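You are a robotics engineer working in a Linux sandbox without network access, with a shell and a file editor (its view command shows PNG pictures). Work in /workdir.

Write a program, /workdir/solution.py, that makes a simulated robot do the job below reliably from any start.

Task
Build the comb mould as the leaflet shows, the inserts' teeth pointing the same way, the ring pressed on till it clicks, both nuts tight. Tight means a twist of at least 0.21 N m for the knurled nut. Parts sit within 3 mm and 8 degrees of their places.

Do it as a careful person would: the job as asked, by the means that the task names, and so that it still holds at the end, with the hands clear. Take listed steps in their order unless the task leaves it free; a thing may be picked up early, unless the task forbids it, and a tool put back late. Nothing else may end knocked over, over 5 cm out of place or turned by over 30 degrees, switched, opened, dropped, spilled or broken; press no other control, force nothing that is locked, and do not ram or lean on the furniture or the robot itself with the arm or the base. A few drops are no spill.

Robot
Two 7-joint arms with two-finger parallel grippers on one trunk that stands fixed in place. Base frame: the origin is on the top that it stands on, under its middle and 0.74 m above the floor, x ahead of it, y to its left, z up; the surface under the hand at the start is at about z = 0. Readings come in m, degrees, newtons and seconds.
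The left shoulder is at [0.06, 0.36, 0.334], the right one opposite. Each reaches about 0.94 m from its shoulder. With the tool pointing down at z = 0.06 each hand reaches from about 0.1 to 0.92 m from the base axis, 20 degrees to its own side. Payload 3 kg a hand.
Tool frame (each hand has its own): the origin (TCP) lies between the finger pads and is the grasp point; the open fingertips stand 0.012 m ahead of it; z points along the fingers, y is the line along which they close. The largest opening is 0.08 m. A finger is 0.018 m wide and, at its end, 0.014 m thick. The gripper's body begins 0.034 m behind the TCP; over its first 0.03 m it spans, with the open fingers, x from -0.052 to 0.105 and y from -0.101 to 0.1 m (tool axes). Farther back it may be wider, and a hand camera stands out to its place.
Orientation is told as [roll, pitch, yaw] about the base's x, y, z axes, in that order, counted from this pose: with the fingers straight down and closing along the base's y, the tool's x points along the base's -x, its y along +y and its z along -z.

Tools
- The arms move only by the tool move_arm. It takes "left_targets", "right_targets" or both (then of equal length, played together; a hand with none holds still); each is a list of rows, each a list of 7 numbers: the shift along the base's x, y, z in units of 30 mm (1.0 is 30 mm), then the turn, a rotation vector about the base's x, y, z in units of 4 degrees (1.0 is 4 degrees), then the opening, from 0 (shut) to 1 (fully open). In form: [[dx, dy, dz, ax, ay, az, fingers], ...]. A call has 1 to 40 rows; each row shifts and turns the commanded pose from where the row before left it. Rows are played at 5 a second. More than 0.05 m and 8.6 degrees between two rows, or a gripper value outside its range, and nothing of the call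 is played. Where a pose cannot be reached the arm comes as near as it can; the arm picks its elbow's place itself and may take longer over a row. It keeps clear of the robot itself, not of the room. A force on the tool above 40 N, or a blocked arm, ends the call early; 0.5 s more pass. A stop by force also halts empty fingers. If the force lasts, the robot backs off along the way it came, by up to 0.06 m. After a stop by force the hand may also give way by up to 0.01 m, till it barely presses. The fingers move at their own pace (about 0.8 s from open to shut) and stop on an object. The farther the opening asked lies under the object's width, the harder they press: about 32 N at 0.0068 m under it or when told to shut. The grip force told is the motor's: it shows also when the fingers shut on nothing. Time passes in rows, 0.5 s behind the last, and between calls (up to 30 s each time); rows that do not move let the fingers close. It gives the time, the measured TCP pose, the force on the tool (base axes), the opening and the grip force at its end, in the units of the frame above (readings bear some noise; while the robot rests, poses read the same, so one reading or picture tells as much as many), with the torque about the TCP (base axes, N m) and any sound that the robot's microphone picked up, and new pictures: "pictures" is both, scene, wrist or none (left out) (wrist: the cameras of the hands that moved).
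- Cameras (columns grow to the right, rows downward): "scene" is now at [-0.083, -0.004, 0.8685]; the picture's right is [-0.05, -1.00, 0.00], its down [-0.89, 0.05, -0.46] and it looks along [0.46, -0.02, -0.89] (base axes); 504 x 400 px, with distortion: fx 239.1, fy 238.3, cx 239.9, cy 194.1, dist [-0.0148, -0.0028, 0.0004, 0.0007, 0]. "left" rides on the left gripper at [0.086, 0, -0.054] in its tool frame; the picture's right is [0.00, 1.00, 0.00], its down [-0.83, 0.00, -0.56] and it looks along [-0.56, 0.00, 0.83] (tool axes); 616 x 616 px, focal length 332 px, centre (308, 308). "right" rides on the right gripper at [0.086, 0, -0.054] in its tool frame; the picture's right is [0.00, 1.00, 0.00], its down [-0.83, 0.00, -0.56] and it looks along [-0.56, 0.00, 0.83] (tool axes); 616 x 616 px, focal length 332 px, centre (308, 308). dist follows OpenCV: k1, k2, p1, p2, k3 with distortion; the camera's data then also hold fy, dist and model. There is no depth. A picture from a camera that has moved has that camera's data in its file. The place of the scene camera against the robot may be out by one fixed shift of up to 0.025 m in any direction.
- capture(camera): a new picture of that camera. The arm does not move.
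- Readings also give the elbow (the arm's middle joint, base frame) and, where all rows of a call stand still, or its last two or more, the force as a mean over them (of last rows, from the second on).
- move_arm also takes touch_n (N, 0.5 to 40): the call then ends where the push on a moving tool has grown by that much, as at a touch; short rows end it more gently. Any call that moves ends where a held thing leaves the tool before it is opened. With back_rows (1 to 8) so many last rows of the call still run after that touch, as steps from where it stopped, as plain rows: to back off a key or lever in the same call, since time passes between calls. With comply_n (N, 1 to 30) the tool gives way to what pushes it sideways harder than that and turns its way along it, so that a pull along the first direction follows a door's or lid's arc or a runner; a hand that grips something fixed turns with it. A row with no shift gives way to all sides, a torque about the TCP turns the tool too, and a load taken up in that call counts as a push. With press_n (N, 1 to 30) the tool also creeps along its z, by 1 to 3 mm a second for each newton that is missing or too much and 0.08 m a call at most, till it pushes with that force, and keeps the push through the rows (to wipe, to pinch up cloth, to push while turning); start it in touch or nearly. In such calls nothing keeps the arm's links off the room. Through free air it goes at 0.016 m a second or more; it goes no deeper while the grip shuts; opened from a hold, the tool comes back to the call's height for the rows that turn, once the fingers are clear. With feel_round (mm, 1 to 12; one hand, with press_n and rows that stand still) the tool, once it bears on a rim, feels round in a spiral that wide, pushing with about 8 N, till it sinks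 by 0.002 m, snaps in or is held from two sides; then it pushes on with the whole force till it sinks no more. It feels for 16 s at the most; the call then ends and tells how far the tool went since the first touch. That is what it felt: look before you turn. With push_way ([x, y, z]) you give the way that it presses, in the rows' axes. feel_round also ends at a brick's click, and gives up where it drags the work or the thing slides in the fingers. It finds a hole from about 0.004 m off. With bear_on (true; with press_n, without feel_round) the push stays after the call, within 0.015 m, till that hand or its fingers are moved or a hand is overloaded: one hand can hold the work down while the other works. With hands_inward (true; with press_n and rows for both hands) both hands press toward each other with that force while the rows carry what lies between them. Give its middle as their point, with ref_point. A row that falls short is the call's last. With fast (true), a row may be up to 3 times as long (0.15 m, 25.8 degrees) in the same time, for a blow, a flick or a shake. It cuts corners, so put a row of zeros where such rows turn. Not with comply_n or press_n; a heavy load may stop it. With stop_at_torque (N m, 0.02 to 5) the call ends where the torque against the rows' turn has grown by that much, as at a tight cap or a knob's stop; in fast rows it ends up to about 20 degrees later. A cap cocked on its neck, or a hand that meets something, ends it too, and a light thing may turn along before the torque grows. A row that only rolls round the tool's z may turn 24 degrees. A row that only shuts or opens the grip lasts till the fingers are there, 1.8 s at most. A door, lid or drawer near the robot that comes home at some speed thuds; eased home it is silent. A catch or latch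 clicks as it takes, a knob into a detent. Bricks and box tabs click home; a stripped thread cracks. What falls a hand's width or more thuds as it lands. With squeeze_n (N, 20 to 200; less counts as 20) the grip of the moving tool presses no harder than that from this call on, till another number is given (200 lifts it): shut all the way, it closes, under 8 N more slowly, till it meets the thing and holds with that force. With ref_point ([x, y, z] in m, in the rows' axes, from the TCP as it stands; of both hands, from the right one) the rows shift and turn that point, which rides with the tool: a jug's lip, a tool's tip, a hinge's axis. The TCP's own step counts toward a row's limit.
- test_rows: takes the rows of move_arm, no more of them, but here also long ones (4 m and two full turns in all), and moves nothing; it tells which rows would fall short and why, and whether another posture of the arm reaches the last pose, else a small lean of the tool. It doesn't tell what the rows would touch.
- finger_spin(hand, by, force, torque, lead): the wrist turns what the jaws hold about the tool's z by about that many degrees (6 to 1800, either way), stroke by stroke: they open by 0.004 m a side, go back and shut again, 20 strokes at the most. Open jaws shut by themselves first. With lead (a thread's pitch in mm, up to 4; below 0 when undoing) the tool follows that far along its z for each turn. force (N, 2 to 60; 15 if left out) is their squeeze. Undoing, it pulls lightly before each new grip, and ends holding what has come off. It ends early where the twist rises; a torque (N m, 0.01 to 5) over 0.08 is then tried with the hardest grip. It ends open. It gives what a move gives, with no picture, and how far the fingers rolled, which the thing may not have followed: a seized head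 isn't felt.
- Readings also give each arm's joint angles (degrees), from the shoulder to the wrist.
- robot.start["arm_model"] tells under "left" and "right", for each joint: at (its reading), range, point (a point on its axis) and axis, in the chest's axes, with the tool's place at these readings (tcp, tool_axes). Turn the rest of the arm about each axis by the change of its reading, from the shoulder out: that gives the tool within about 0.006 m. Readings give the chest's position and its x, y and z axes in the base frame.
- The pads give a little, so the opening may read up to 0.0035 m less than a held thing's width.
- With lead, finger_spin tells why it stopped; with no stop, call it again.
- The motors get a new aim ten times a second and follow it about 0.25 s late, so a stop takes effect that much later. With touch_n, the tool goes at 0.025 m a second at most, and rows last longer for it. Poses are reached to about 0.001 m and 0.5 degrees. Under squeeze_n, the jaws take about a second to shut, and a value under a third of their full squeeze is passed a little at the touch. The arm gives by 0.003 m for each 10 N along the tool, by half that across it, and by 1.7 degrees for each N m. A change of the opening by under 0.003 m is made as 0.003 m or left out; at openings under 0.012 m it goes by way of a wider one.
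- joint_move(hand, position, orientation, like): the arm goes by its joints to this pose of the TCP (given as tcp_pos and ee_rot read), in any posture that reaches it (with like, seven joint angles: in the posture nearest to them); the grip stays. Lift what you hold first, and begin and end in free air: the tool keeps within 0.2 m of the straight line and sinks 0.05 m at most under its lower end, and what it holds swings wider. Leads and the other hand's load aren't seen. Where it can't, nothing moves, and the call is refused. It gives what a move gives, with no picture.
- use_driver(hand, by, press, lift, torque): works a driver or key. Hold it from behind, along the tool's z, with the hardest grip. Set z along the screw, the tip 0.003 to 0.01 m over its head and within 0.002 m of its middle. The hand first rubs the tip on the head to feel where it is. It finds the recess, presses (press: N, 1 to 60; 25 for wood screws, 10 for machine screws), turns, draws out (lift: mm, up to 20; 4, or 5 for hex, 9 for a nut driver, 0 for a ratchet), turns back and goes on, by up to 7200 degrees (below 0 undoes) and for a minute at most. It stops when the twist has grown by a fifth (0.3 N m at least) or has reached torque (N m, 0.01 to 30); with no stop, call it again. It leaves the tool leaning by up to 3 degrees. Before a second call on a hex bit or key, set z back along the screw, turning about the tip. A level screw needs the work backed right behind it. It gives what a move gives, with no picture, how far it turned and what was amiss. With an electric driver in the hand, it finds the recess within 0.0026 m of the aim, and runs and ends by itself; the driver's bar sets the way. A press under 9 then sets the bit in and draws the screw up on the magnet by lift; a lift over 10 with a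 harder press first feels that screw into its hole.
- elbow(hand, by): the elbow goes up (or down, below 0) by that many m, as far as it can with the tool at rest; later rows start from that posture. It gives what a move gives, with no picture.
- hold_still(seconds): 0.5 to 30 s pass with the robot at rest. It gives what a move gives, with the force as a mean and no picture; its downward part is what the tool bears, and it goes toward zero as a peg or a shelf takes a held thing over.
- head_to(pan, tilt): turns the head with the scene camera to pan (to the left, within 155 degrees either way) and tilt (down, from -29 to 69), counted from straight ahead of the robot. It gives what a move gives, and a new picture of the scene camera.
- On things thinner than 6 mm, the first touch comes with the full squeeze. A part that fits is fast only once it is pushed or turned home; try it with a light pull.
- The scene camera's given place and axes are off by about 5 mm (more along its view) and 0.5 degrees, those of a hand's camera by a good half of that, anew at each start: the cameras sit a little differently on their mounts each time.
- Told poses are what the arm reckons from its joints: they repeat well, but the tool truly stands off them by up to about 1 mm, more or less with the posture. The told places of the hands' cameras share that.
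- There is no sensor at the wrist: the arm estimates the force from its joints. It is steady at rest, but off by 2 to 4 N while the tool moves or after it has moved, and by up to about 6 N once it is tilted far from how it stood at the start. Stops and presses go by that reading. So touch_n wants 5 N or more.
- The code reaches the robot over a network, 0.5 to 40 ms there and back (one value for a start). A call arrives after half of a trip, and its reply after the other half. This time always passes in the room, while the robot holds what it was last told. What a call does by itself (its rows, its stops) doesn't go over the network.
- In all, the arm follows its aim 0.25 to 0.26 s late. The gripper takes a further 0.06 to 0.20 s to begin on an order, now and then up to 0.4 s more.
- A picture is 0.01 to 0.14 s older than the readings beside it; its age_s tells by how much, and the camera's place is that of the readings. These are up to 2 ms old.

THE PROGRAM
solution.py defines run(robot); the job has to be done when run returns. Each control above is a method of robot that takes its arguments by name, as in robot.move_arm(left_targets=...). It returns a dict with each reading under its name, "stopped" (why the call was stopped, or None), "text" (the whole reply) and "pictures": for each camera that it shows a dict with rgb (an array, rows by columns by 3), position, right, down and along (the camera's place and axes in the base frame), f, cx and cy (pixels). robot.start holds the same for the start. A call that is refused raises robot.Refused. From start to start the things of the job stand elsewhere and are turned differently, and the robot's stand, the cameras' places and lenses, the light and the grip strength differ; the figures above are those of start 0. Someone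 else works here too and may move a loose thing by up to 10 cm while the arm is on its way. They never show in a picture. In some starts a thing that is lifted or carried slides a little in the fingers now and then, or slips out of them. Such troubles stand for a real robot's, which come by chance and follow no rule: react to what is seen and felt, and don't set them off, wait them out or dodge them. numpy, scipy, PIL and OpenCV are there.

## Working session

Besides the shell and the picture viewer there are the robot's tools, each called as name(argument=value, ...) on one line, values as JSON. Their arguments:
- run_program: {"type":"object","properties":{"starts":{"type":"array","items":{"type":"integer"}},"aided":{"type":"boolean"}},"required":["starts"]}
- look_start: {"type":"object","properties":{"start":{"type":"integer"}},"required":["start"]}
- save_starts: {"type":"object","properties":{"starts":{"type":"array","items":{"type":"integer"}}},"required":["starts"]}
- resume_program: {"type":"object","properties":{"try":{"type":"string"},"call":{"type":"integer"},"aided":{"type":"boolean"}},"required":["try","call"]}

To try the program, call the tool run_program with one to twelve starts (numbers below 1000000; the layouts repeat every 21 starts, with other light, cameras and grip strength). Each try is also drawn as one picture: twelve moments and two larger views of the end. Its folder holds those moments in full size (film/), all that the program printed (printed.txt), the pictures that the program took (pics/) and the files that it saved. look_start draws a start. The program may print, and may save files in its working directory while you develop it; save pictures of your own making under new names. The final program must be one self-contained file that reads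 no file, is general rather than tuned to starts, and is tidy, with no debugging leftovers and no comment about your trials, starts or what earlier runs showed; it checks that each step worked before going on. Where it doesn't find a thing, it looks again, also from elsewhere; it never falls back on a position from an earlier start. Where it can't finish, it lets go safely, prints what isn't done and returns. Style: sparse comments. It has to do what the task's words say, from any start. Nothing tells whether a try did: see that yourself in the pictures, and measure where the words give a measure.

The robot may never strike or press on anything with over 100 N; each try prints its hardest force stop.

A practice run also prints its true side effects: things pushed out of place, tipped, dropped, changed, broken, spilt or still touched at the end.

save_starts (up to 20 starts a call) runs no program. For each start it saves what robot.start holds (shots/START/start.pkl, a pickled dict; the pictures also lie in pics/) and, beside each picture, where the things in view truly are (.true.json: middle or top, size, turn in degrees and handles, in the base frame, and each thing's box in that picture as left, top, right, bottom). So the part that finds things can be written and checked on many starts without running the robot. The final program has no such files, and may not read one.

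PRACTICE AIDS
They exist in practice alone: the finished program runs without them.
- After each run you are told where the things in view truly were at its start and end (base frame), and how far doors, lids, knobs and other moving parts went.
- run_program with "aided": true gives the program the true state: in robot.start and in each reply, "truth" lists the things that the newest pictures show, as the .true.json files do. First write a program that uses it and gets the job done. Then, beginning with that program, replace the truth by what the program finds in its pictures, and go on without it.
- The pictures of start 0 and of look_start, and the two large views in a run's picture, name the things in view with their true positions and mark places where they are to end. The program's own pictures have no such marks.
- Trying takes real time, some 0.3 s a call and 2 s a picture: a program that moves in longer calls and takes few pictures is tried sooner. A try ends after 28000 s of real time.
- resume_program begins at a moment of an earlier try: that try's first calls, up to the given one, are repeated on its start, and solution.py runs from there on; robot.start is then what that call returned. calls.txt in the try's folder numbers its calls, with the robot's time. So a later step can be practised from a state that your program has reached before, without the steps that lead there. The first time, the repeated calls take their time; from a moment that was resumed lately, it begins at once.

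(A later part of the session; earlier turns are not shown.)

```bash
cd /workdir; cat src/f_cell.py
```

```text
# ---------------------------------------------------------------- moving

PARTS = ["base", "ejector", "cavity", "brass", "copper", "top", "sprue", "ring"] + 2 * ["spacer", "spring", "bush", "nut"]
HOVER, OVER_STUDS, FINGER_GAP, LET_GO = 0.045, 0.117, 0.012, 0.006


class Trouble(Exception):
    """Something went wrong that a fresh look and a new attempt may put right."""


class Refusal(Trouble):
    """The robot would not take a call."""


class Arm:
    """One arm: tool is its measured pose, aim the commanded one, grip its load's pose in the tool frame."""

    def __init__(self, cell, name):
        self.cell, self.name, start = cell, name, cell.robot.start
        chest = shift(*start["chest position"])
        chest[:3, :3] = np.transpose(start["chest axes"])
        self.chain = Chain(start["arm_model"][name], chest)
        self.eye, self.bias, self.fingers = Eye(), np.eye(4), 0.08
        self.rest, self.parked = PARKS[0], False
        self.load = self.grasp = self.grip = None
        self.read(start)
        self.aim = self.tool
        self.mount = inv(self.tool) @ View(start["pictures"][name], self.eye).told

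    def read(self, reply):
        self.tool = shift(*reply[f"{self.name}_tcp_pos"])
        self.tool[:3, :3] = Rotation.from_euler("xyz", reply[f"{self.name}_ee_rot"], degrees=True).as_matrix()
        self.tool = self.tool @ DOWN @ self.bias
        self.q = np.radians(reply[f"{self.name}_joint angles"])
        self.opening = reply[f"{self.name}_opening"]
        self.force = np.array(reply[f"{self.name}_force"])

    def call(self, control, aim=None, **arguments):
        reply = self.cell.call(control, **arguments)
        arrived = aim is not None and not reply["stopped"] and np.abs(aim - self.tool)[:3, 3].max() < 0.008
        self.aim = aim if arrived else self.tool
        if self.load:
            thing = self.load
            thing.pose = self.tool @ self.grip
            if "left the tool" in (reply["stopped"] or "") or self.opening < self.grasp.width - 0.005:
                self.load = None
                note("SLIP at", thing.pose[:3, 3] * 1e3, "in base", (inv(self.cell.base.pose) @ thing.pose)[:3, 3] * 1e3, reply["time_s"])
                self.cell.lose(thing, "slipped out")
        return reply

    def boxes(self):
        held = [(self.grip @ shift(*b[:3]), b[3:]) for b in self.load.shape.boxes] if self.load else []
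        return hand_boxes(max(self.opening, self.fingers)) + held

    def rows(self, rows, aim=None, **how):
        targets = [[*map(float, row), self.fingers / 0.08] for row in rows]
        return self.call("move_arm", aim, **{f"{self.name}_targets": targets}, **how)

    def move(self, goal, pace=0.012, **how):
        """A straight line to the goal in rows of at most pace; tells whether it ran to its end."""
        step, swing = goal[:3, 3] - self.aim[:3, 3], np.degrees(rotvec_of(goal @ inv(self.aim)))
        count = min(int(max(np.linalg.norm(step) / pace, np.linalg.norm(swing) / 4)) + 1, 40)
        self.parked = False
        return not self.rows([np.r_[step / 0.03, swing / 4] / count] * count, goal, **how)["stopped"]

    def go(self, goal):
        if not self.move(goal):
            raise Trouble(f"the {self.name} arm was stopped")

    def rise(self, free=HOVER):
        """Goes straight up till the hand and its load are above whatever they are among."""
        if self.q[0] > self.chain.high[0] + 0.1 or self.q[0] < self.chain.low[0] - 0.1:
            self.swing(self.chain.solve(self.tool[None], self.q)[0][0])
        tips = self.tool @ shift(z=0.015)
        lowest = min(self.load.bottom(), tips[2, 3]) if self.load else tips[2, 3]
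        if self.cell.over_mould(self.load.pose if self.load else tips, 0.03):
            free = max(free, OVER_STUDS)
        if lowest < free - 0.004:
            self.go(up(self.aim, free - lowest))

    def set_fingers(self, opening):
        if opening != self.fingers:
            self.fingers = opening
            self.rows(np.zeros((3, 6)), self.aim)

    def let_go(self):
        self.load = None
        self.set_fingers(min(self.grasp.width + LET_GO, 0.08))

    def swing(self, q, splits=3):
        """Moves by the joints, in shorter swings if the robot finds no way for a long one."""
        pose = self.chain.tool(q)[0]
        angles = Rotation.from_matrix((pose @ DOWN)[:3, :3]).as_euler("xyz", degrees=True)
        self.parked = False
        try:
            reply = self.call("joint_move", pose @ self.bias, hand=self.name, position=pose[:3, 3].tolist(),
                              orientation=angles.tolist(), like=np.degrees(q).tolist())
        except Refusal:
            note("refused", splits, np.degrees(self.q), np.degrees(q))
            if not splits:
                raise
            self.swing((self.q + q) / 2, splits - 1)
            self.swing(q, splits - 1)
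        else:
            if reply["stopped"]:
                raise Refusal(reply["stopped"])

    def travel(self, q):
        space, boxes, low = self.cell.space(self), self.boxes(), bool(self.load)
        way = space.route(self.q, q, boxes, 0.015, low) or space.route(self.q, q, boxes, 0.007, low)
        try:
            if way is None:
                raise Refusal(f"no free way for the {self.name} arm")
            for posture in way:
                self.swing(posture)
        except Refusal:
            self.chain.shun([q, self.q] if way else q)
            raise

    def park(self):
        if not self.parked:
            postures = np.clip(PARKS, self.chain.low, self.chain.high)
            self.rest = postures[np.minimum(self.cell.space(self).room(postures, self.boxes()), 0.04).argmax()]
            self.travel(self.rest)
            self.parked = True

    def look(self):
        self.call("hold_still", self.aim, seconds=0.5)
        picture = self.cell.robot.capture(camera=self.name)["pictures"][self.name]
        view = View(picture, self.eye, self.mount, self.opening)
        if self.load:
            self.load.pose = view.tool @ self.grip
            view.blind += self.load.blocks()
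        return view


class Cell:
    """The robot and what it knows of the bench."""

    def __init__(self, robot):
        self.robot, self.things = robot, []
        self.tape = self.leaflet = self.base = None
        self.arms = [Arm(self, name) for name in HANDS]
        self.surveyed, self.clicks, self.rng = False, 0, np.random.default_rng(0)

    def call(self, control, **arguments):
        try:
            reply = getattr(self.robot, control)(**arguments)
        except self.robot.Refused as refusal:
            raise Refusal(f"{control} was refused: {refusal}") from refusal
        for arm in self.arms:
            arm.read(reply)
        self.clicks += any(sound in str(reply.get("heard")) for sound in ("snap", "click"))
        return reply

    def other(self, arm):
        return self.arms[1 - self.arms.index(arm)]

    def space(self, arm, but=(), other_parked=False):
        other = self.other(arm)
        cloud = [POST, other.chain.beads(other.rest if other_parked else other.q), thing_beads(self.leaflet)]
        cloud += [thing_beads(t) for t in self.things if t is not arm.load and t not in but]
        solids = [planes @ inv(self.tape.pose) for planes in WALLS] + [EASEL @ inv(self.leaflet.pose)]
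        return Space(arm.chain, solids, np.vstack(cloud), 0.0 if self.surveyed else 0.11)

    def scene_pictures(self):
        yield self.robot.start["pictures"]["scene"]
        for pan, tilt in ((0, 55), (20, 55), (-20, 55)):
            yield self.call("head_to", pan=pan, tilt=tilt)["pictures"]["scene"]

    def find_room(self, views):
        """Finds bench and leaflet with the scene camera and corrects them by the hands' views."""
        for picture in self.scene_pictures():
            scene = View(picture, Eye())
            match, self.leaflet, bench = find_leaflet(scene, find_bench(scene))
            if match > 0.4:
                break
        else:
            raise Trouble("the bench and the leaflet can't be found")
        self.tape = Thing("tape", bench, tape_shape())
        search(views, self.tape, 0.04, 2, [self.leaflet])
        self.leaflet.pose = self.tape.pose @ inv(bench) @ self.leaflet.pose
        search(views, self.leaflet, 0.03, 3)
        fit(views, [self.tape, self.leaflet], [self.leaflet])
        for arm in self.arms:
            arm.chain.fence(JAMB @ inv(self.tape.pose))

    def viewpoints(self, spots, height, sides=3):
        """For each arm, postures from which the spots are seen from several sides."""
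        low, high = spots.min(0) - height, spots.max(0) + height
        places = grid(span(low[0], high[0], height / 3), span(low[1], high[1], height / 3), np.arange(0, 360, 60))
        poses = placed(shift(z=height), places) @ DOWN
        cameras = poses @ self.arms[0].mount
        rays = (spots - cameras[:, None, :3, 3]) @ poses[:, :3, :3]
        slope = rays[..., :2] / rays[..., 2:]
        cover = (np.abs(slope[..., 0] + 0.36) < 0.44) & (np.abs(slope[..., 1]) < 0.62)
        away = cameras[:, None, :2, 3] - spots[:, :2]
        side = (np.arctan2(away[..., 1], away[..., 0]) / np.pi * 2 % 4).astype(int) % 4
        options = []
        for arm in self.arms:
            reach = np.linalg.norm(poses[:, :2, 3] - arm.chain.shoulder[:2], axis=1)
            own_side = poses[:, 1, 3] * np.sign(arm.chain.shoulder[1]) > -0.12
            ks = np.flatnonzero(cover.any(1) & own_side & (poses[:, 0, 3] > 0.16) & (reach > 0.3) & (reach < 0.8))
            q, valid = arm.chain.solve(poses[ks])
            space = self.space(arm, other_parked=True)
            options += [(k, arm, space, posture, 1 - 0.3 * reach[k]) for k, posture in zip(ks[valid], q[valid])]
        ks, ease = np.array([o[0] for o in options], int), np.array([o[4] for o in options])
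        worth, index, plan = np.ones((len(spots), 4)), np.arange(len(spots)), {arm: [] for arm in self.arms}
        while len(ks):
            gain = (cover[ks] * worth[index, side[ks]]).sum(1) * ease
            k, arm, space, posture, _ = options[gain.argmax()]
            if gain.max() < 0.3 ** (sides - 1) * min(len(spots), 30):
                break
            ease[gain.argmax()] = 0
            if space.room(posture, hand_boxes(0.08))[0] > 0.035:
                plan[arm].append(posture)
                worth[cover[k]] *= 0.3
                worth[index[cover[k]], side[k, cover[k]]] *= 0.3
        return plan

    def tour(self, spots, height, sides=3):
        views = []
        for arm, postures in self.viewpoints(spots, height, sides).items():
            if postures:
                self.other(arm).park()
                arm.set_fingers(0.0 if arm.load else 0.08)
            while postures:
                nearest = np.argmin([np.abs((q - arm.q) * (1, 1, 1, 1, 1, 1, 0.4)).max() for q in postures])
                try:
                    arm.travel(postures.pop(nearest))
                    views.append(arm.look())
                except Trouble as trouble:
                    print("a view is left out:", trouble)
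        return views

    def bench_spots(self):
        spots = apply(flat(self.tape.pose), grid(span(-0.55, 0.55, 0.04), span(-0.38, 0.34, 0.04), [0.0]))
        reach = np.min([np.linalg.norm(spots[:, :2] - arm.chain.shoulder[:2], axis=1) for arm in self.arms], 0)
        free = self.space(self.arms[0]).from_solids(spots[:, None]) > 0.01
        return spots[free & (spots[:, 0] > 0.02) & (reach > 0.11) & (reach < 0.93)]

    def obstacles(self):
        """The things that are known to stand somewhere."""
        return [t for t in self.things if not (t.lost or t.seated and self.base.lost)
                and all(t is not arm.load for arm in self.arms)] + [self.leaflet]

    def face_base(self):
        """The base looks the same from both sides; its -y, where the teeth will point, is to face the robot."""
        if self.base.pose[:2, 1] @ self.base.pose[:2, 3] < 0:
            self.base.pose = self.base.pose @ turn(z=180)

    def survey(self):
        """Looks the bench over, calibrates the hand cameras and finds the parts."""
        first = [View(self.robot.start["pictures"][arm.name], arm.eye, arm.mount) for arm in self.arms]
        for view in first:
            view.eye.sight([view])
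        self.find_room(first)
        spots = self.bench_spots()
        views = first + self.tour(spots, 0.24)
        eyes = [arm.eye for arm in self.arms]
        for eye in eyes:
            eye.sight([v for v in views if v.eye is eye])
        fit(views, [self.tape], [self.leaflet], eyes=eyes)
        search(views, self.leaflet, 0.012, 3)
        fit(views, [self.tape, self.leaflet], [self.leaflet], eyes=eyes)
        self.things = recognise(views, [*PARTS, "stand"], spots, [self.leaflet])
        for thing in self.things:
            thing.pose = flat(thing.pose)
        fit(views, self.things + [self.tape], self.obstacles(), eyes=eyes)
        for arm in self.arms:
            arm.bias = shift(*finger_offset([v for v in views if v.eye is arm.eye]))
            arm.mount, arm.tool, arm.aim = inv(arm.bias) @ arm.mount, arm.tool @ arm.bias, arm.aim @ arm.bias
        for kind in PARTS:
            if len(self.things_of(kind)) < PARTS.count(kind):
                self.things.append(Thing(kind, shift(x=-9.0)))
                self.things[-1].lost = True
        self.base = self.things_of("base")[0]
        self.base.seated = self.surveyed = True
        self.face_base()
        return True

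    def over_mould(self, pose, margin=0.0):
        return self.base and (np.abs((inv(self.base.pose) @ pose)[:2, 3]) < self.base.shape.size[:2] / 2 + margin).all()

    def things_of(self, kind):
        return [thing for thing in self.things if thing.kind == kind]

    def lose(self, thing, how):
        thing.lost, thing.staged = True, False
        raise Trouble(f"the {thing.kind} {how}")

    def block_spots(self):
        """Places on top of the plates and blocks."""
        tops = [thing.blocks()[0] for thing in self.obstacles()[:-1] if thing.upright and not thing.shape.round]
        return np.vstack([apply(T, grid(span(-x, x, 0.04), span(-y, y, 0.04), [z])) for T, (x, y, z) in tops])

    def place_base(self, pose):
        change = pose @ inv(self.base.pose)
        for thing in self.things:
            if thing.seated:
                thing.pose = change @ thing.pose

    def take_stock(self, views, spots, least):
        """Checks the loose things among the spots, and finds the lost ones that the views show there."""
        for thing in self.obstacles()[:-1]:
            near = best_views(views, thing, self.obstacles())
            if not thing.seated and len(near) > 1 and np.linalg.norm(spots - thing.pose[:3, 3], axis=1).min() < 0.03:
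                thing.lost = confirm(near, copy.copy(thing), self.obstacles(), reaches=(3, 2, 1.5)) < 0.8 * FOUND
        lost = [thing for thing in self.things if thing.lost]
        for found in recognise(views, [thing.kind for thing in lost], spots, self.obstacles(), True, least):
            thing = min((t for t in lost if t.lost and t.kind == found.kind), key=lambda t: gap(t.pose, found.pose))
            if thing is self.base:
                self.place_base(min(spun([flat(found.pose)], 180), key=lambda p: -p[:2, 0] @ thing.pose[:2, 0]))
            else:
                thing.pose, thing.stance = found.pose, found.stance
            thing.lost = False

    def look_for(self, thing, more_spots):
        """Looks for a lost thing around its last place, then farther and farther from it; tells whether it is found."""
        for arm in self.arms:
            arm.rise(0.1)
        thing.pose = up(thing.pose, -thing.bottom())
        spots = self.bench_spots()
        if not self.base.lost:
            spots = np.vstack([spots, self.block_spots(), more_spots])
        for reach, height, least in ((0.14, 0.2, 0.62), (0.3, 0.22, 0.58), (np.inf, self.rng.uniform(0.18, 0.28), FOUND)):
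            near = spots[np.linalg.norm(spots[:, :2] - thing.pose[:2, 3], axis=1) < reach]
            views = self.tour(near, height) if len(near) else []
            if views:
                self.take_stock(views, near, least)
            if not thing.lost:
                break
        return not thing.lost
```

```bash
cd /workdir; cat src/g_plan.py src/h_work.py
```

```text
# ---------------------------------------------------------------- choosing grasps

# How high over a part's foot the fingertips take it, in mm.
TIPS = {"spacer": 17, "ejector": 4, "spring": 11, "cavity": 3, "brass": 8.5, "copper": 8.5, "bush": 3,
        "top": 4, "sprue": 13, "ring": 3, "nut": 5}
LEANS = (0, 15, -15, 25, -25, 35, -33, 45, 52)

# The tool's pose in the part's frame when shut, how far to the side of that the open hand comes down,
# and the stance in which the part is set down again.
Grasp = namedtuple("Grasp", "arm tool width side cost stance", defaults=[UPRIGHT])


def lowest(boxes, tools):
    return np.min([apply(tools @ T, CORNERS * half)[..., 2].min(-1) for T, half in boxes], 0)


def leaning(tilt):
    """The tool leaning about the line along which it closes, with its lowest corner at z = 0."""
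    tool = turn(y=tilt) @ DOWN
    return up(tool, -lowest(hand_boxes(0.0)[:1], tool))


def hand_fits(thing, tools, width, stance):
    """With which of the tool poses, given in the part's frame, is the hand clear of the part and of the bench?"""
    body = apply(inv(thing.pose), thing_beads(thing)[:, :3])
    clear = np.min([box_distance(tools @ T, half, body).min(1) for T, half in hand_boxes(width + FINGER_GAP)], 0)
    return (clear > 2 * MM) & (lowest(hand_boxes(width + LET_GO), stance @ tools) > 1.5 * MM)


def with_sides(arms, grasp):
    return [grasp._replace(arm=arm, side=side * MM, cost=grasp.cost + abs(side) / 5)
            for arm in arms for side in (0, 9, -9)]


def grasps_for(arms, thing, fetching):
    """Grasps for an upright part; for fetching they may lean and lie off its middle."""
    size, tips, grasps = thing.extent, TIPS[thing.kind] * MM, []
    yaws, tilts, offsets = (0, 180), (0,), (0, 0.12, -0.12) if thing.kind == "ejector" else (0,)
    if fetching:
        tips = np.clip(size[2] - 11 * MM, 2 * MM, tips)
        yaws, tilts, offsets = (0, 90, 180, 270), LEANS, (0, 0.12, -0.12, 0.24, -0.24)
    elif thing.kind == "spacer":
        yaws, tilts, offsets = (90, 270), (0, 28), (0, 0.24)
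    if thing.spins:
        yaws, offsets = (0,), (0, 0.006 / size[0]) if fetching else (0,)
    for yaw, tilt, offset in itertools.product(yaws, tilts, offsets):
        length, width = size[:2] if yaw % 180 == 0 else size[1::-1]
        tool = turn(z=yaw) @ shift(offset * length, 0, tips) @ leaning(tilt)
        if width < 0.06 and hand_fits(thing, tool[None], width, UPRIGHT)[0]:
            cost = abs(tilt) / (40 if tilt > 0 else 25) + abs(offset) * length / (0.003 if thing.spins else 0.03)
            grasp = Grasp(None, tool, width, 0.0, cost)
            grasps += with_sides(arms, grasp) if fetching else [grasp._replace(arm=arm) for arm in arms]
    return grasps


def pad_share(thing, tools):
    """How much of a firm hold the pads get on the part from each of the tool poses, up to 1."""
    middle, half = np.split(thing.shape.boxes[0], 2)
    if thing.shape.round:
        half = half * Z
    else:
        half = half * (np.abs(tools[0, :3, 1]) < 0.5)
    core = middle + grid(*[span(-h, h, MM) for h in half])
    x, _, z = np.moveaxis(apply(inv(tools), core), -1, 0)
    count = ((np.abs(x) < 8 * MM) & (z > -5 * MM) & (z < 11 * MM)).sum(1)
    return np.minimum(count / (9 if thing.shape.round else 120), 1)


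def turning_grasps(arms, thing):
    """Grasps for a fallen part, each with a stance that is no farther from upright in which to set it down."""
    shape, now, grasps = thing.shape, tilt_of(thing.stance), []
    for yaw, tilt in itertools.product((0,) if thing.spins else range(0, 360, 180 if shape.round else 90), LEANS):
        lying = turn(z=-yaw) @ thing.stance
        middle, half = np.split(shape.boxes[0], 2)
        (x, y, _), (length, width, _) = apply(lying, middle[None])[0], 2 * np.abs(lying[:3, :3]) @ half
        height = apply(lying, shape.hull())[:, 2].max()
        places = grid(x + span(-0.6, 0.6, max(1.5 * MM / length, 0.05)) * length, [y], span(2 * MM, height, height / 8))
        tools = np.array([inv(lying) @ shift(*place) @ leaning(tilt) for place in places])
        hold = pad_share(thing, tools)
        tools, hold = tools[hold > 0.4], hold[hold > 0.4]
        if width > 0.06 or not len(tools):
            continue
        cost = 3 * (1 - hold) + np.linalg.norm(tools[:, :3, 3] - middle, axis=1) / 0.03 + abs(tilt) / 50
        cost[~hand_fits(thing, tools, width, thing.stance)] = np.inf
        for then, axis in itertools.product({*shape.tilts, shape.righting}, (X, -X, Y, -Y)):
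            stance = shape.resting(turn(*axis * (now - then)) @ lying)
            lean = tilt_of(stance @ tools[0] @ DOWN)
            if then < now + 1 and abs(tilt_of(stance) - then) < 1 and lean < max(LEANS) + 7:
                total = np.where(hand_fits(thing, tools, width, stance), cost, np.inf)
                total += lean / 50 + (then / 8 if then in shape.tilts else 1.5)
                if total.min() < np.inf:
                    grasps += with_sides(arms, Grasp(None, tools[total.argmin()], width, 0.0, total.min(), stance))
    return grasps


def fetch_grasps(arms, thing):
    return grasps_for(arms, thing, True) if thing.upright else turning_grasps(arms, thing)


def pushes_for(arms, thing, heading, space):
    """Poses of the nearly shut hand just behind the part's body, for a push along the heading."""
    lying, boxes = turn(z=-heading) @ thing.pose, hand_boxes(FINGER_GAP)
    body = apply(lying, thing.shape.hull()[:48 if thing.shape.round else 8])
    low, high, tools, costs = body.min(0), body.max(0), [], []
    levels = np.unique(np.maximum([low[2], high[2] - 10 * MM], max(low[2] + 2 * MM, 4 * MM)))
    count = int((high[1] - low[1]) / 0.045)
    for yaw, tilt, level in itertools.product(range(0, 360, 30), (0, 15, -15, 25, -25, 35, 45), levels):
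        tool = up(turn(z=yaw) @ leaning(tilt), level)
        corners = np.vstack([apply(tool @ T, CORNERS * size) for T, size in boxes])
        corners = corners[corners[:, 2] < high[2] + 5 * MM]
        front = corners[:, 0].max()
        aside = corners[corners[:, 0] > front - MM, 1].mean()
        for offset in np.arange(-count, count + 1) * 0.019 if front < 0.03 else ():
            tools.append(inv(lying) @ shift(low[0] - front - 3 * MM, (low[1] + high[1]) / 2 + offset - aside) @ tool)
            skew = 0 if yaw % 180 == 0 else 1 if yaw % 90 == 0 else 2
            costs.append(abs(tilt) / 40 + skew + abs(offset) / 0.006 + 2 * (level > levels[0]))
    tools = np.array(tools)
    fits = hand_fits(thing, tools, 0.0, thing.pose) & (space.hand_room(thing.pose @ tools, boxes, floor=False) > 0)
    return [Grasp(arm, tool, 0.0, 0.0, cost) for tool, cost in itertools.compress(zip(tools, costs), fits) for arm in arms]


def opening_for(grasp):
    return min(grasp.width + FINGER_GAP + 2 * abs(grasp.side), 0.08)


def rise_at(cell, thing, pose):
    """How far above this place the part is free to travel."""
    return OVER_STUDS - thing.bottom(pose) if cell.over_mould(pose) else HOVER


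class Visits:
    """What it costs to bring a hand down to each place with each grasp: guessed first, worked out on demand.

    With most_drop the part is set down, and may be let go that far above the place; without, it is picked up.
    The hand comes along the footing's normal; the sway is how far the shoulder must be free to turn;
    the slack is how much of its usual clearance the hand may do without.
    """

    def __init__(self, cell, thing, places, grasps, most_drop=None, footing=UPRIGHT, sway=0.0, slack=0.0):
        self.picking, self.most_drop, self.grasps, self.footing = most_drop is None, most_drop or 0.0, grasps, footing
        self.slack, self.rise = slack, rise_at(cell, thing, places.reshape(-1, 4, 4)[0])
        self.spaces = {arm: cell.space(arm, but=[thing], other_parked=True) for arm in cell.arms}
        self.tools = places[..., None, :, :] @ np.array([g.tool @ shift(y=g.side * self.picking) for g in grasps])
        shape = self.tools.shape[:-2]
        self.cost, self.drop, self.q = np.full(shape, np.inf), np.full(shape, np.nan), np.zeros((*shape, 2, 7))
        for arm in {g.arm for g in grasps}:
            own = np.broadcast_to([g.arm is arm for g in grasps], shape)
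            above, high = arm.chain.solve(up(self.tools[own], self.rise, footing))
            below, low = arm.chain.solve(self.tools[own], above)
            self.q[own] = q = np.stack([above, below], 1)
            play = np.minimum(q - arm.chain.low, arm.chain.high - q).min(1)
            valid = high & low & (np.abs(above - below).max(1) < 1.2) & (play[:, 0] >= sway)
            swivel = np.maximum(np.abs(below[:, 2]) - 0.06, 0)
            trouble = 8 * arm.chain.shunned(above) + 0.4 * len(arm.chain.bad_postures)
            cost = 1.0 + 0.03 / (np.abs(play).min(1) + 0.03) + 12 * swivel + trouble
            self.cost[own] = np.where(valid, cost, np.inf)
        if self.picking:
            self.cost += [g.cost + 0.2 * g.arm.parked for g in grasps]

    def entry(self, index):
        """This table's entry for an index into tables that are broadcast together."""
        return tuple(k % n for k, n in zip(index[-self.cost.ndim:], self.cost.shape))

    def refine(self, k):
        """Puts the room around hand and arm into a guessed cost; tells whether that was still to do."""
        if not np.isnan(self.drop[k]):
            return False
        grasp = self.grasps[k[-1]]
        space, boxes = self.spaces[grasp.arm], hand_boxes(opening_for(grasp) if self.picking else grasp.width + LET_GO)
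        heights = np.r_[span(0, self.most_drop, 0.002), span(self.most_drop, self.rise, 0.012)]
        poses = np.array([up(self.tools[k], h, self.footing) for h in heights])
        pads = boxes[:2] + hand_boxes(grasp.width)[:2] * bool(grasp.side)
        room = np.minimum(space.hand_room(poses, pads, floor=False), space.hand_room(poses, boxes[2:])) + self.slack
        room = np.minimum.accumulate((room * (lowest(pads, poses) > -MM))[::-1])[::-1]
        costs = np.where((room > 1.4 * MM) & (heights <= self.most_drop), 0.005 / np.maximum(room, MM) + heights / 0.006, np.inf)
        links = space.link_room(space.chain.frames(self.q[k])).min() if costs.min() < np.inf else 0.0
        self.cost[k] += costs.min() + 0.015 / links - 1.0 if links > 0.003 else np.inf
        self.drop[k] = heights[costs.argmin()]
        return True


def cheapest_way(*tables, extra=0.0):
    """The cost and the index of the cheapest combination of visits, or None."""
    while True:
        total = sum(table.cost for table in tables) + extra
        best = np.unravel_index(total.argmin(), total.shape)
        if total[best] == np.inf:
            return None
        if not any(table.refine(table.entry(best)) for table in tables):
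            return total[best], best


def free_spots(cell, thing, count=8):
    """Places on the bench, well apart, where the part can be set down; and what speaks against each."""
    spots = cell.bench_spots()
    space = cell.space(cell.arms[0], but=[thing], other_parked=True)
    fallen = [(*t.middle, 0.13) for t in cell.obstacles() if t.leans or not t.upright]
    cloud = np.vstack([space.cloud, cell.arms[0].chain.pedestal, *fallen])
    cloud = cloud[cloud[:, 2] < 0.12]
    room = np.min(np.linalg.norm(spots[:, None, :2] - cloud[:, :2], axis=2) - cloud[:, 3], 1)
    room = np.minimum(room, space.from_solids(spots[:, None])) - np.linalg.norm(thing.shape.size) / 2
    inner = (np.abs(apply(inv(cell.tape.pose), spots)[:, :2]) < (0.42, 0.24)).all(1)
    way = sum(np.linalg.norm(spots - pose[:3, 3], axis=1) for pose in (thing.pose, cell.base.pose))
    awkward = np.linalg.norm(spots[:, :2] - (0.48, 0), axis=1)
    cost = np.where(inner & (room > 0.01), 0.04 / np.clip(room, 0.01, 0.08) + 2 * way + 4 * awkward, np.inf)
    chosen = []
    for k in np.argsort(cost)[:np.isfinite(cost).sum()]:
        if len(chosen) < count and all(np.linalg.norm(spots[k] - spots[j]) > 0.09 for j in chosen):
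            chosen.append(k)
    return [shift(*spots[k, :2]) for k in chosen], cost[chosen]


# ---------------------------------------------------------------- the steps of the leaflet

# In mm: the seat along its host and over the bench, the way from first contact down to it, the most it may slide alone.
Step = namedtuple("Step", "kind host x z lead drop")
STEPS = [
    Step("spacer", "base", -STUD, 16, 81, 18), Step("spacer", "base", STUD, 16, 81, 18),
    Step("ejector", "base", 0, 16, 9, 4),
    Step("spring", "ejector", -RETURN_PIN, 26, 29, 20), Step("spring", "ejector", RETURN_PIN, 26, 29, 20),
    Step("cavity", "base", 0, 48, 49, 0),
    Step("brass", "cavity", -25.2, 58, 6, 0), Step("copper", "cavity", 25.2, 58, 6, 0),
    Step("bush", "base", -STUD, 64, 33, 0), Step("bush", "base", STUD, 64, 33, 0),
    Step("top", "base", 0, 64, 33, 0),
    Step("sprue", "top", 0, 73, 11, 0),
    Step("ring", "sprue", 0, 84, 12, 0),
    Step("nut", "base", -STUD, 84, 13, 0), Step("nut", "base", STUD, 84, 13, 0),
]
DEAR = 12.0

# The part's pose as it is taken, its turn on its seat, and how far above the seat the hand lets go.
Plan = namedtuple("Plan", "cost thing pose grasp yaw drop", defaults=[None, None])
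# Whether a grasp will reach the part afterwards, the hand's pose, and the part's way.
Push = namedtuple("Push", "cost helps grasp way")


def seat_of(cell, step):
    host = cell.things_of(step.host)[0]
    place = inv(cell.base.pose) @ host.pose
    yaw = 0.0 if host.spins else wrap(yaw_of(place), 180)
    return cell.base.pose @ planar(*place[:2, 3], yaw) @ shift(step.x * MM, 0, step.z * MM)


def like_poses(thing, pose):
    return spun([pose], 0, 15) if thing.spins else pose[None]


def seat_visits(cell, thing, step, grasps):
    seats = spun([seat_of(cell, step)], thing.shape.period, 15)
    return seats, Visits(cell, thing, seats, grasps, step.drop * MM, sway=0.2 * (step.kind == "nut"))


def direct_plan(cell, thing, step, held=None):
    """How to bring the part to its seat with one grasp: any good one, or the one it is held with."""
    if not thing.upright:
        return None
    grasps, poses = [held] if held else grasps_for(cell.arms, thing, False), like_poses(thing, thing.pose)
    seats, put = seat_visits(cell, thing, step, grasps)
    picks = [] if held else [Visits(cell, thing, poses[:, None], grasps, footing=thing.footing)]
    way = cheapest_way(put, *picks, extra=np.zeros((1, 1, 1)))
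    if way is None:
        return None
    cost, (p, s, g) = way
    return Plan(cost, thing, poses[p], grasps[g], yaw_of(inv(seats[0]) @ seats[s]), put.drop[s, g])


def fetch_plan(cell, thing, slack=0.0):
    """How to get hold of the part at all, to set it down somewhere handier."""
    grasps, poses = fetch_grasps(cell.arms, thing), like_poses(thing, thing.pose)
    way = cheapest_way(Visits(cell, thing, poses, grasps, footing=thing.footing, slack=slack)) if grasps else None
    return way and Plan(way[0], thing, poses[way[1][0]], grasps[way[1][1]])


def resting_place(cell, thing, held):
    """Where to set the held part down so that the next grasp brings it to its seat, or nearer to upright."""
    spots, costs = free_spots(cell, thing)
    places = spun(spots, 0)[:, None] @ held.stance
    extra = np.repeat(costs, len(places) // len(spots))[:, None, None]
    put, rested = Visits(cell, thing, places, [held], 0.0), Thing(thing.kind, held.stance, stance=held.stance)
    grasps = grasps_for(cell.arms, rested, False) if rested.upright else []
    if tilt_of(held.stance) > thing.shape.righting + 1:
        grasps = turning_grasps(cell.arms, rested)
    grasps = sorted((g for g in grasps if not g.side), key=lambda g: g.cost)[:16]
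    onward = [Visits(cell, thing, places, grasps)] if grasps else []
    if rested.upright:
        step = [step for step in STEPS if step.kind == thing.kind][sum(t.seated for t in cell.things_of(thing.kind))]
        onward.append(seat_visits(cell, thing, step, grasps)[1])
    way = cheapest_way(put, *onward, extra=extra) or cheapest_way(put, extra=extra)
    if way is None:
        raise Trouble(f"no free place for the {thing.kind}")
    return places[way[1][0], 0]


def shove_plan(cell, thing):
    """A push that brings the part to where a grasp can reach it, or else just farther from the mould."""
    start, footing, options = thing.pose, thing.footing, []
    space = cell.space(cell.arms[0], but=[thing], other_parked=True)
    body = [(shift(*b[:3]), b[3:]) for b in thing.shape.boxes]
    guide, stride = (cell.base.pose, 30) if thing.shape.round else (footing, 90)
    for heading, length in itertools.product(yaw_of(guide) + np.arange(0, 360, stride), (0.02, 0.035, 0.07, 0.13)):
        way = turn(z=heading)[:3, 0] * length
        poses = np.array([shift(*part) @ start for part in span(0 * way, way, 0.009)])
        end = shift(*way) @ flat(footing) @ thing.stance
        room = space.hand_room(np.array([*poses, end]), body, floor=False)
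        if room.min() < min(room[0] - 0.004, 0.003):
            continue
        pushes, stations = pushes_for(cell.arms, thing, heading, space), poses[[*range(0, len(poses) - 1, 5), -1]]
        found = pushes and cheapest_way(*(Visits(cell, thing, pose, pushes) for pose in stations))
        thing.pose = end
        fetch = found and room[-1] > 0.003 and fetch_plan(cell, thing)
        thing.pose = start
        gain = gap(end, cell.base.pose) - gap(start, cell.base.pose)
        if fetch or found and gain > 0.01:
            cost = found[0] + (fetch.cost + 10 * length if fetch else 100 - 200 * gain)
            options.append(Push(cost, bool(fetch), pushes[found[1][0]], way))
    return min(options, key=lambda push: push.cost, default=None)


def clearing_plan(cell, thing):
    """How to take away the nearest loose part that may be in the way of the hands."""
    others = [t for t in cell.obstacles() if t.kind in PARTS and not (t.seated or t.staged or t is thing)]
    body = [(shift(*b[:3]), b[3:]) for b in thing.shape.boxes]
    apart = {t: min(box_distance((thing.pose @ T)[None], half, thing_beads(t)[:, :3]).min() for T, half in body) for t in others}
    return next(filter(None, (fetch_plan(cell, t) for t in sorted(others, key=apart.get) if apart[t] < 0.13)), None)
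```

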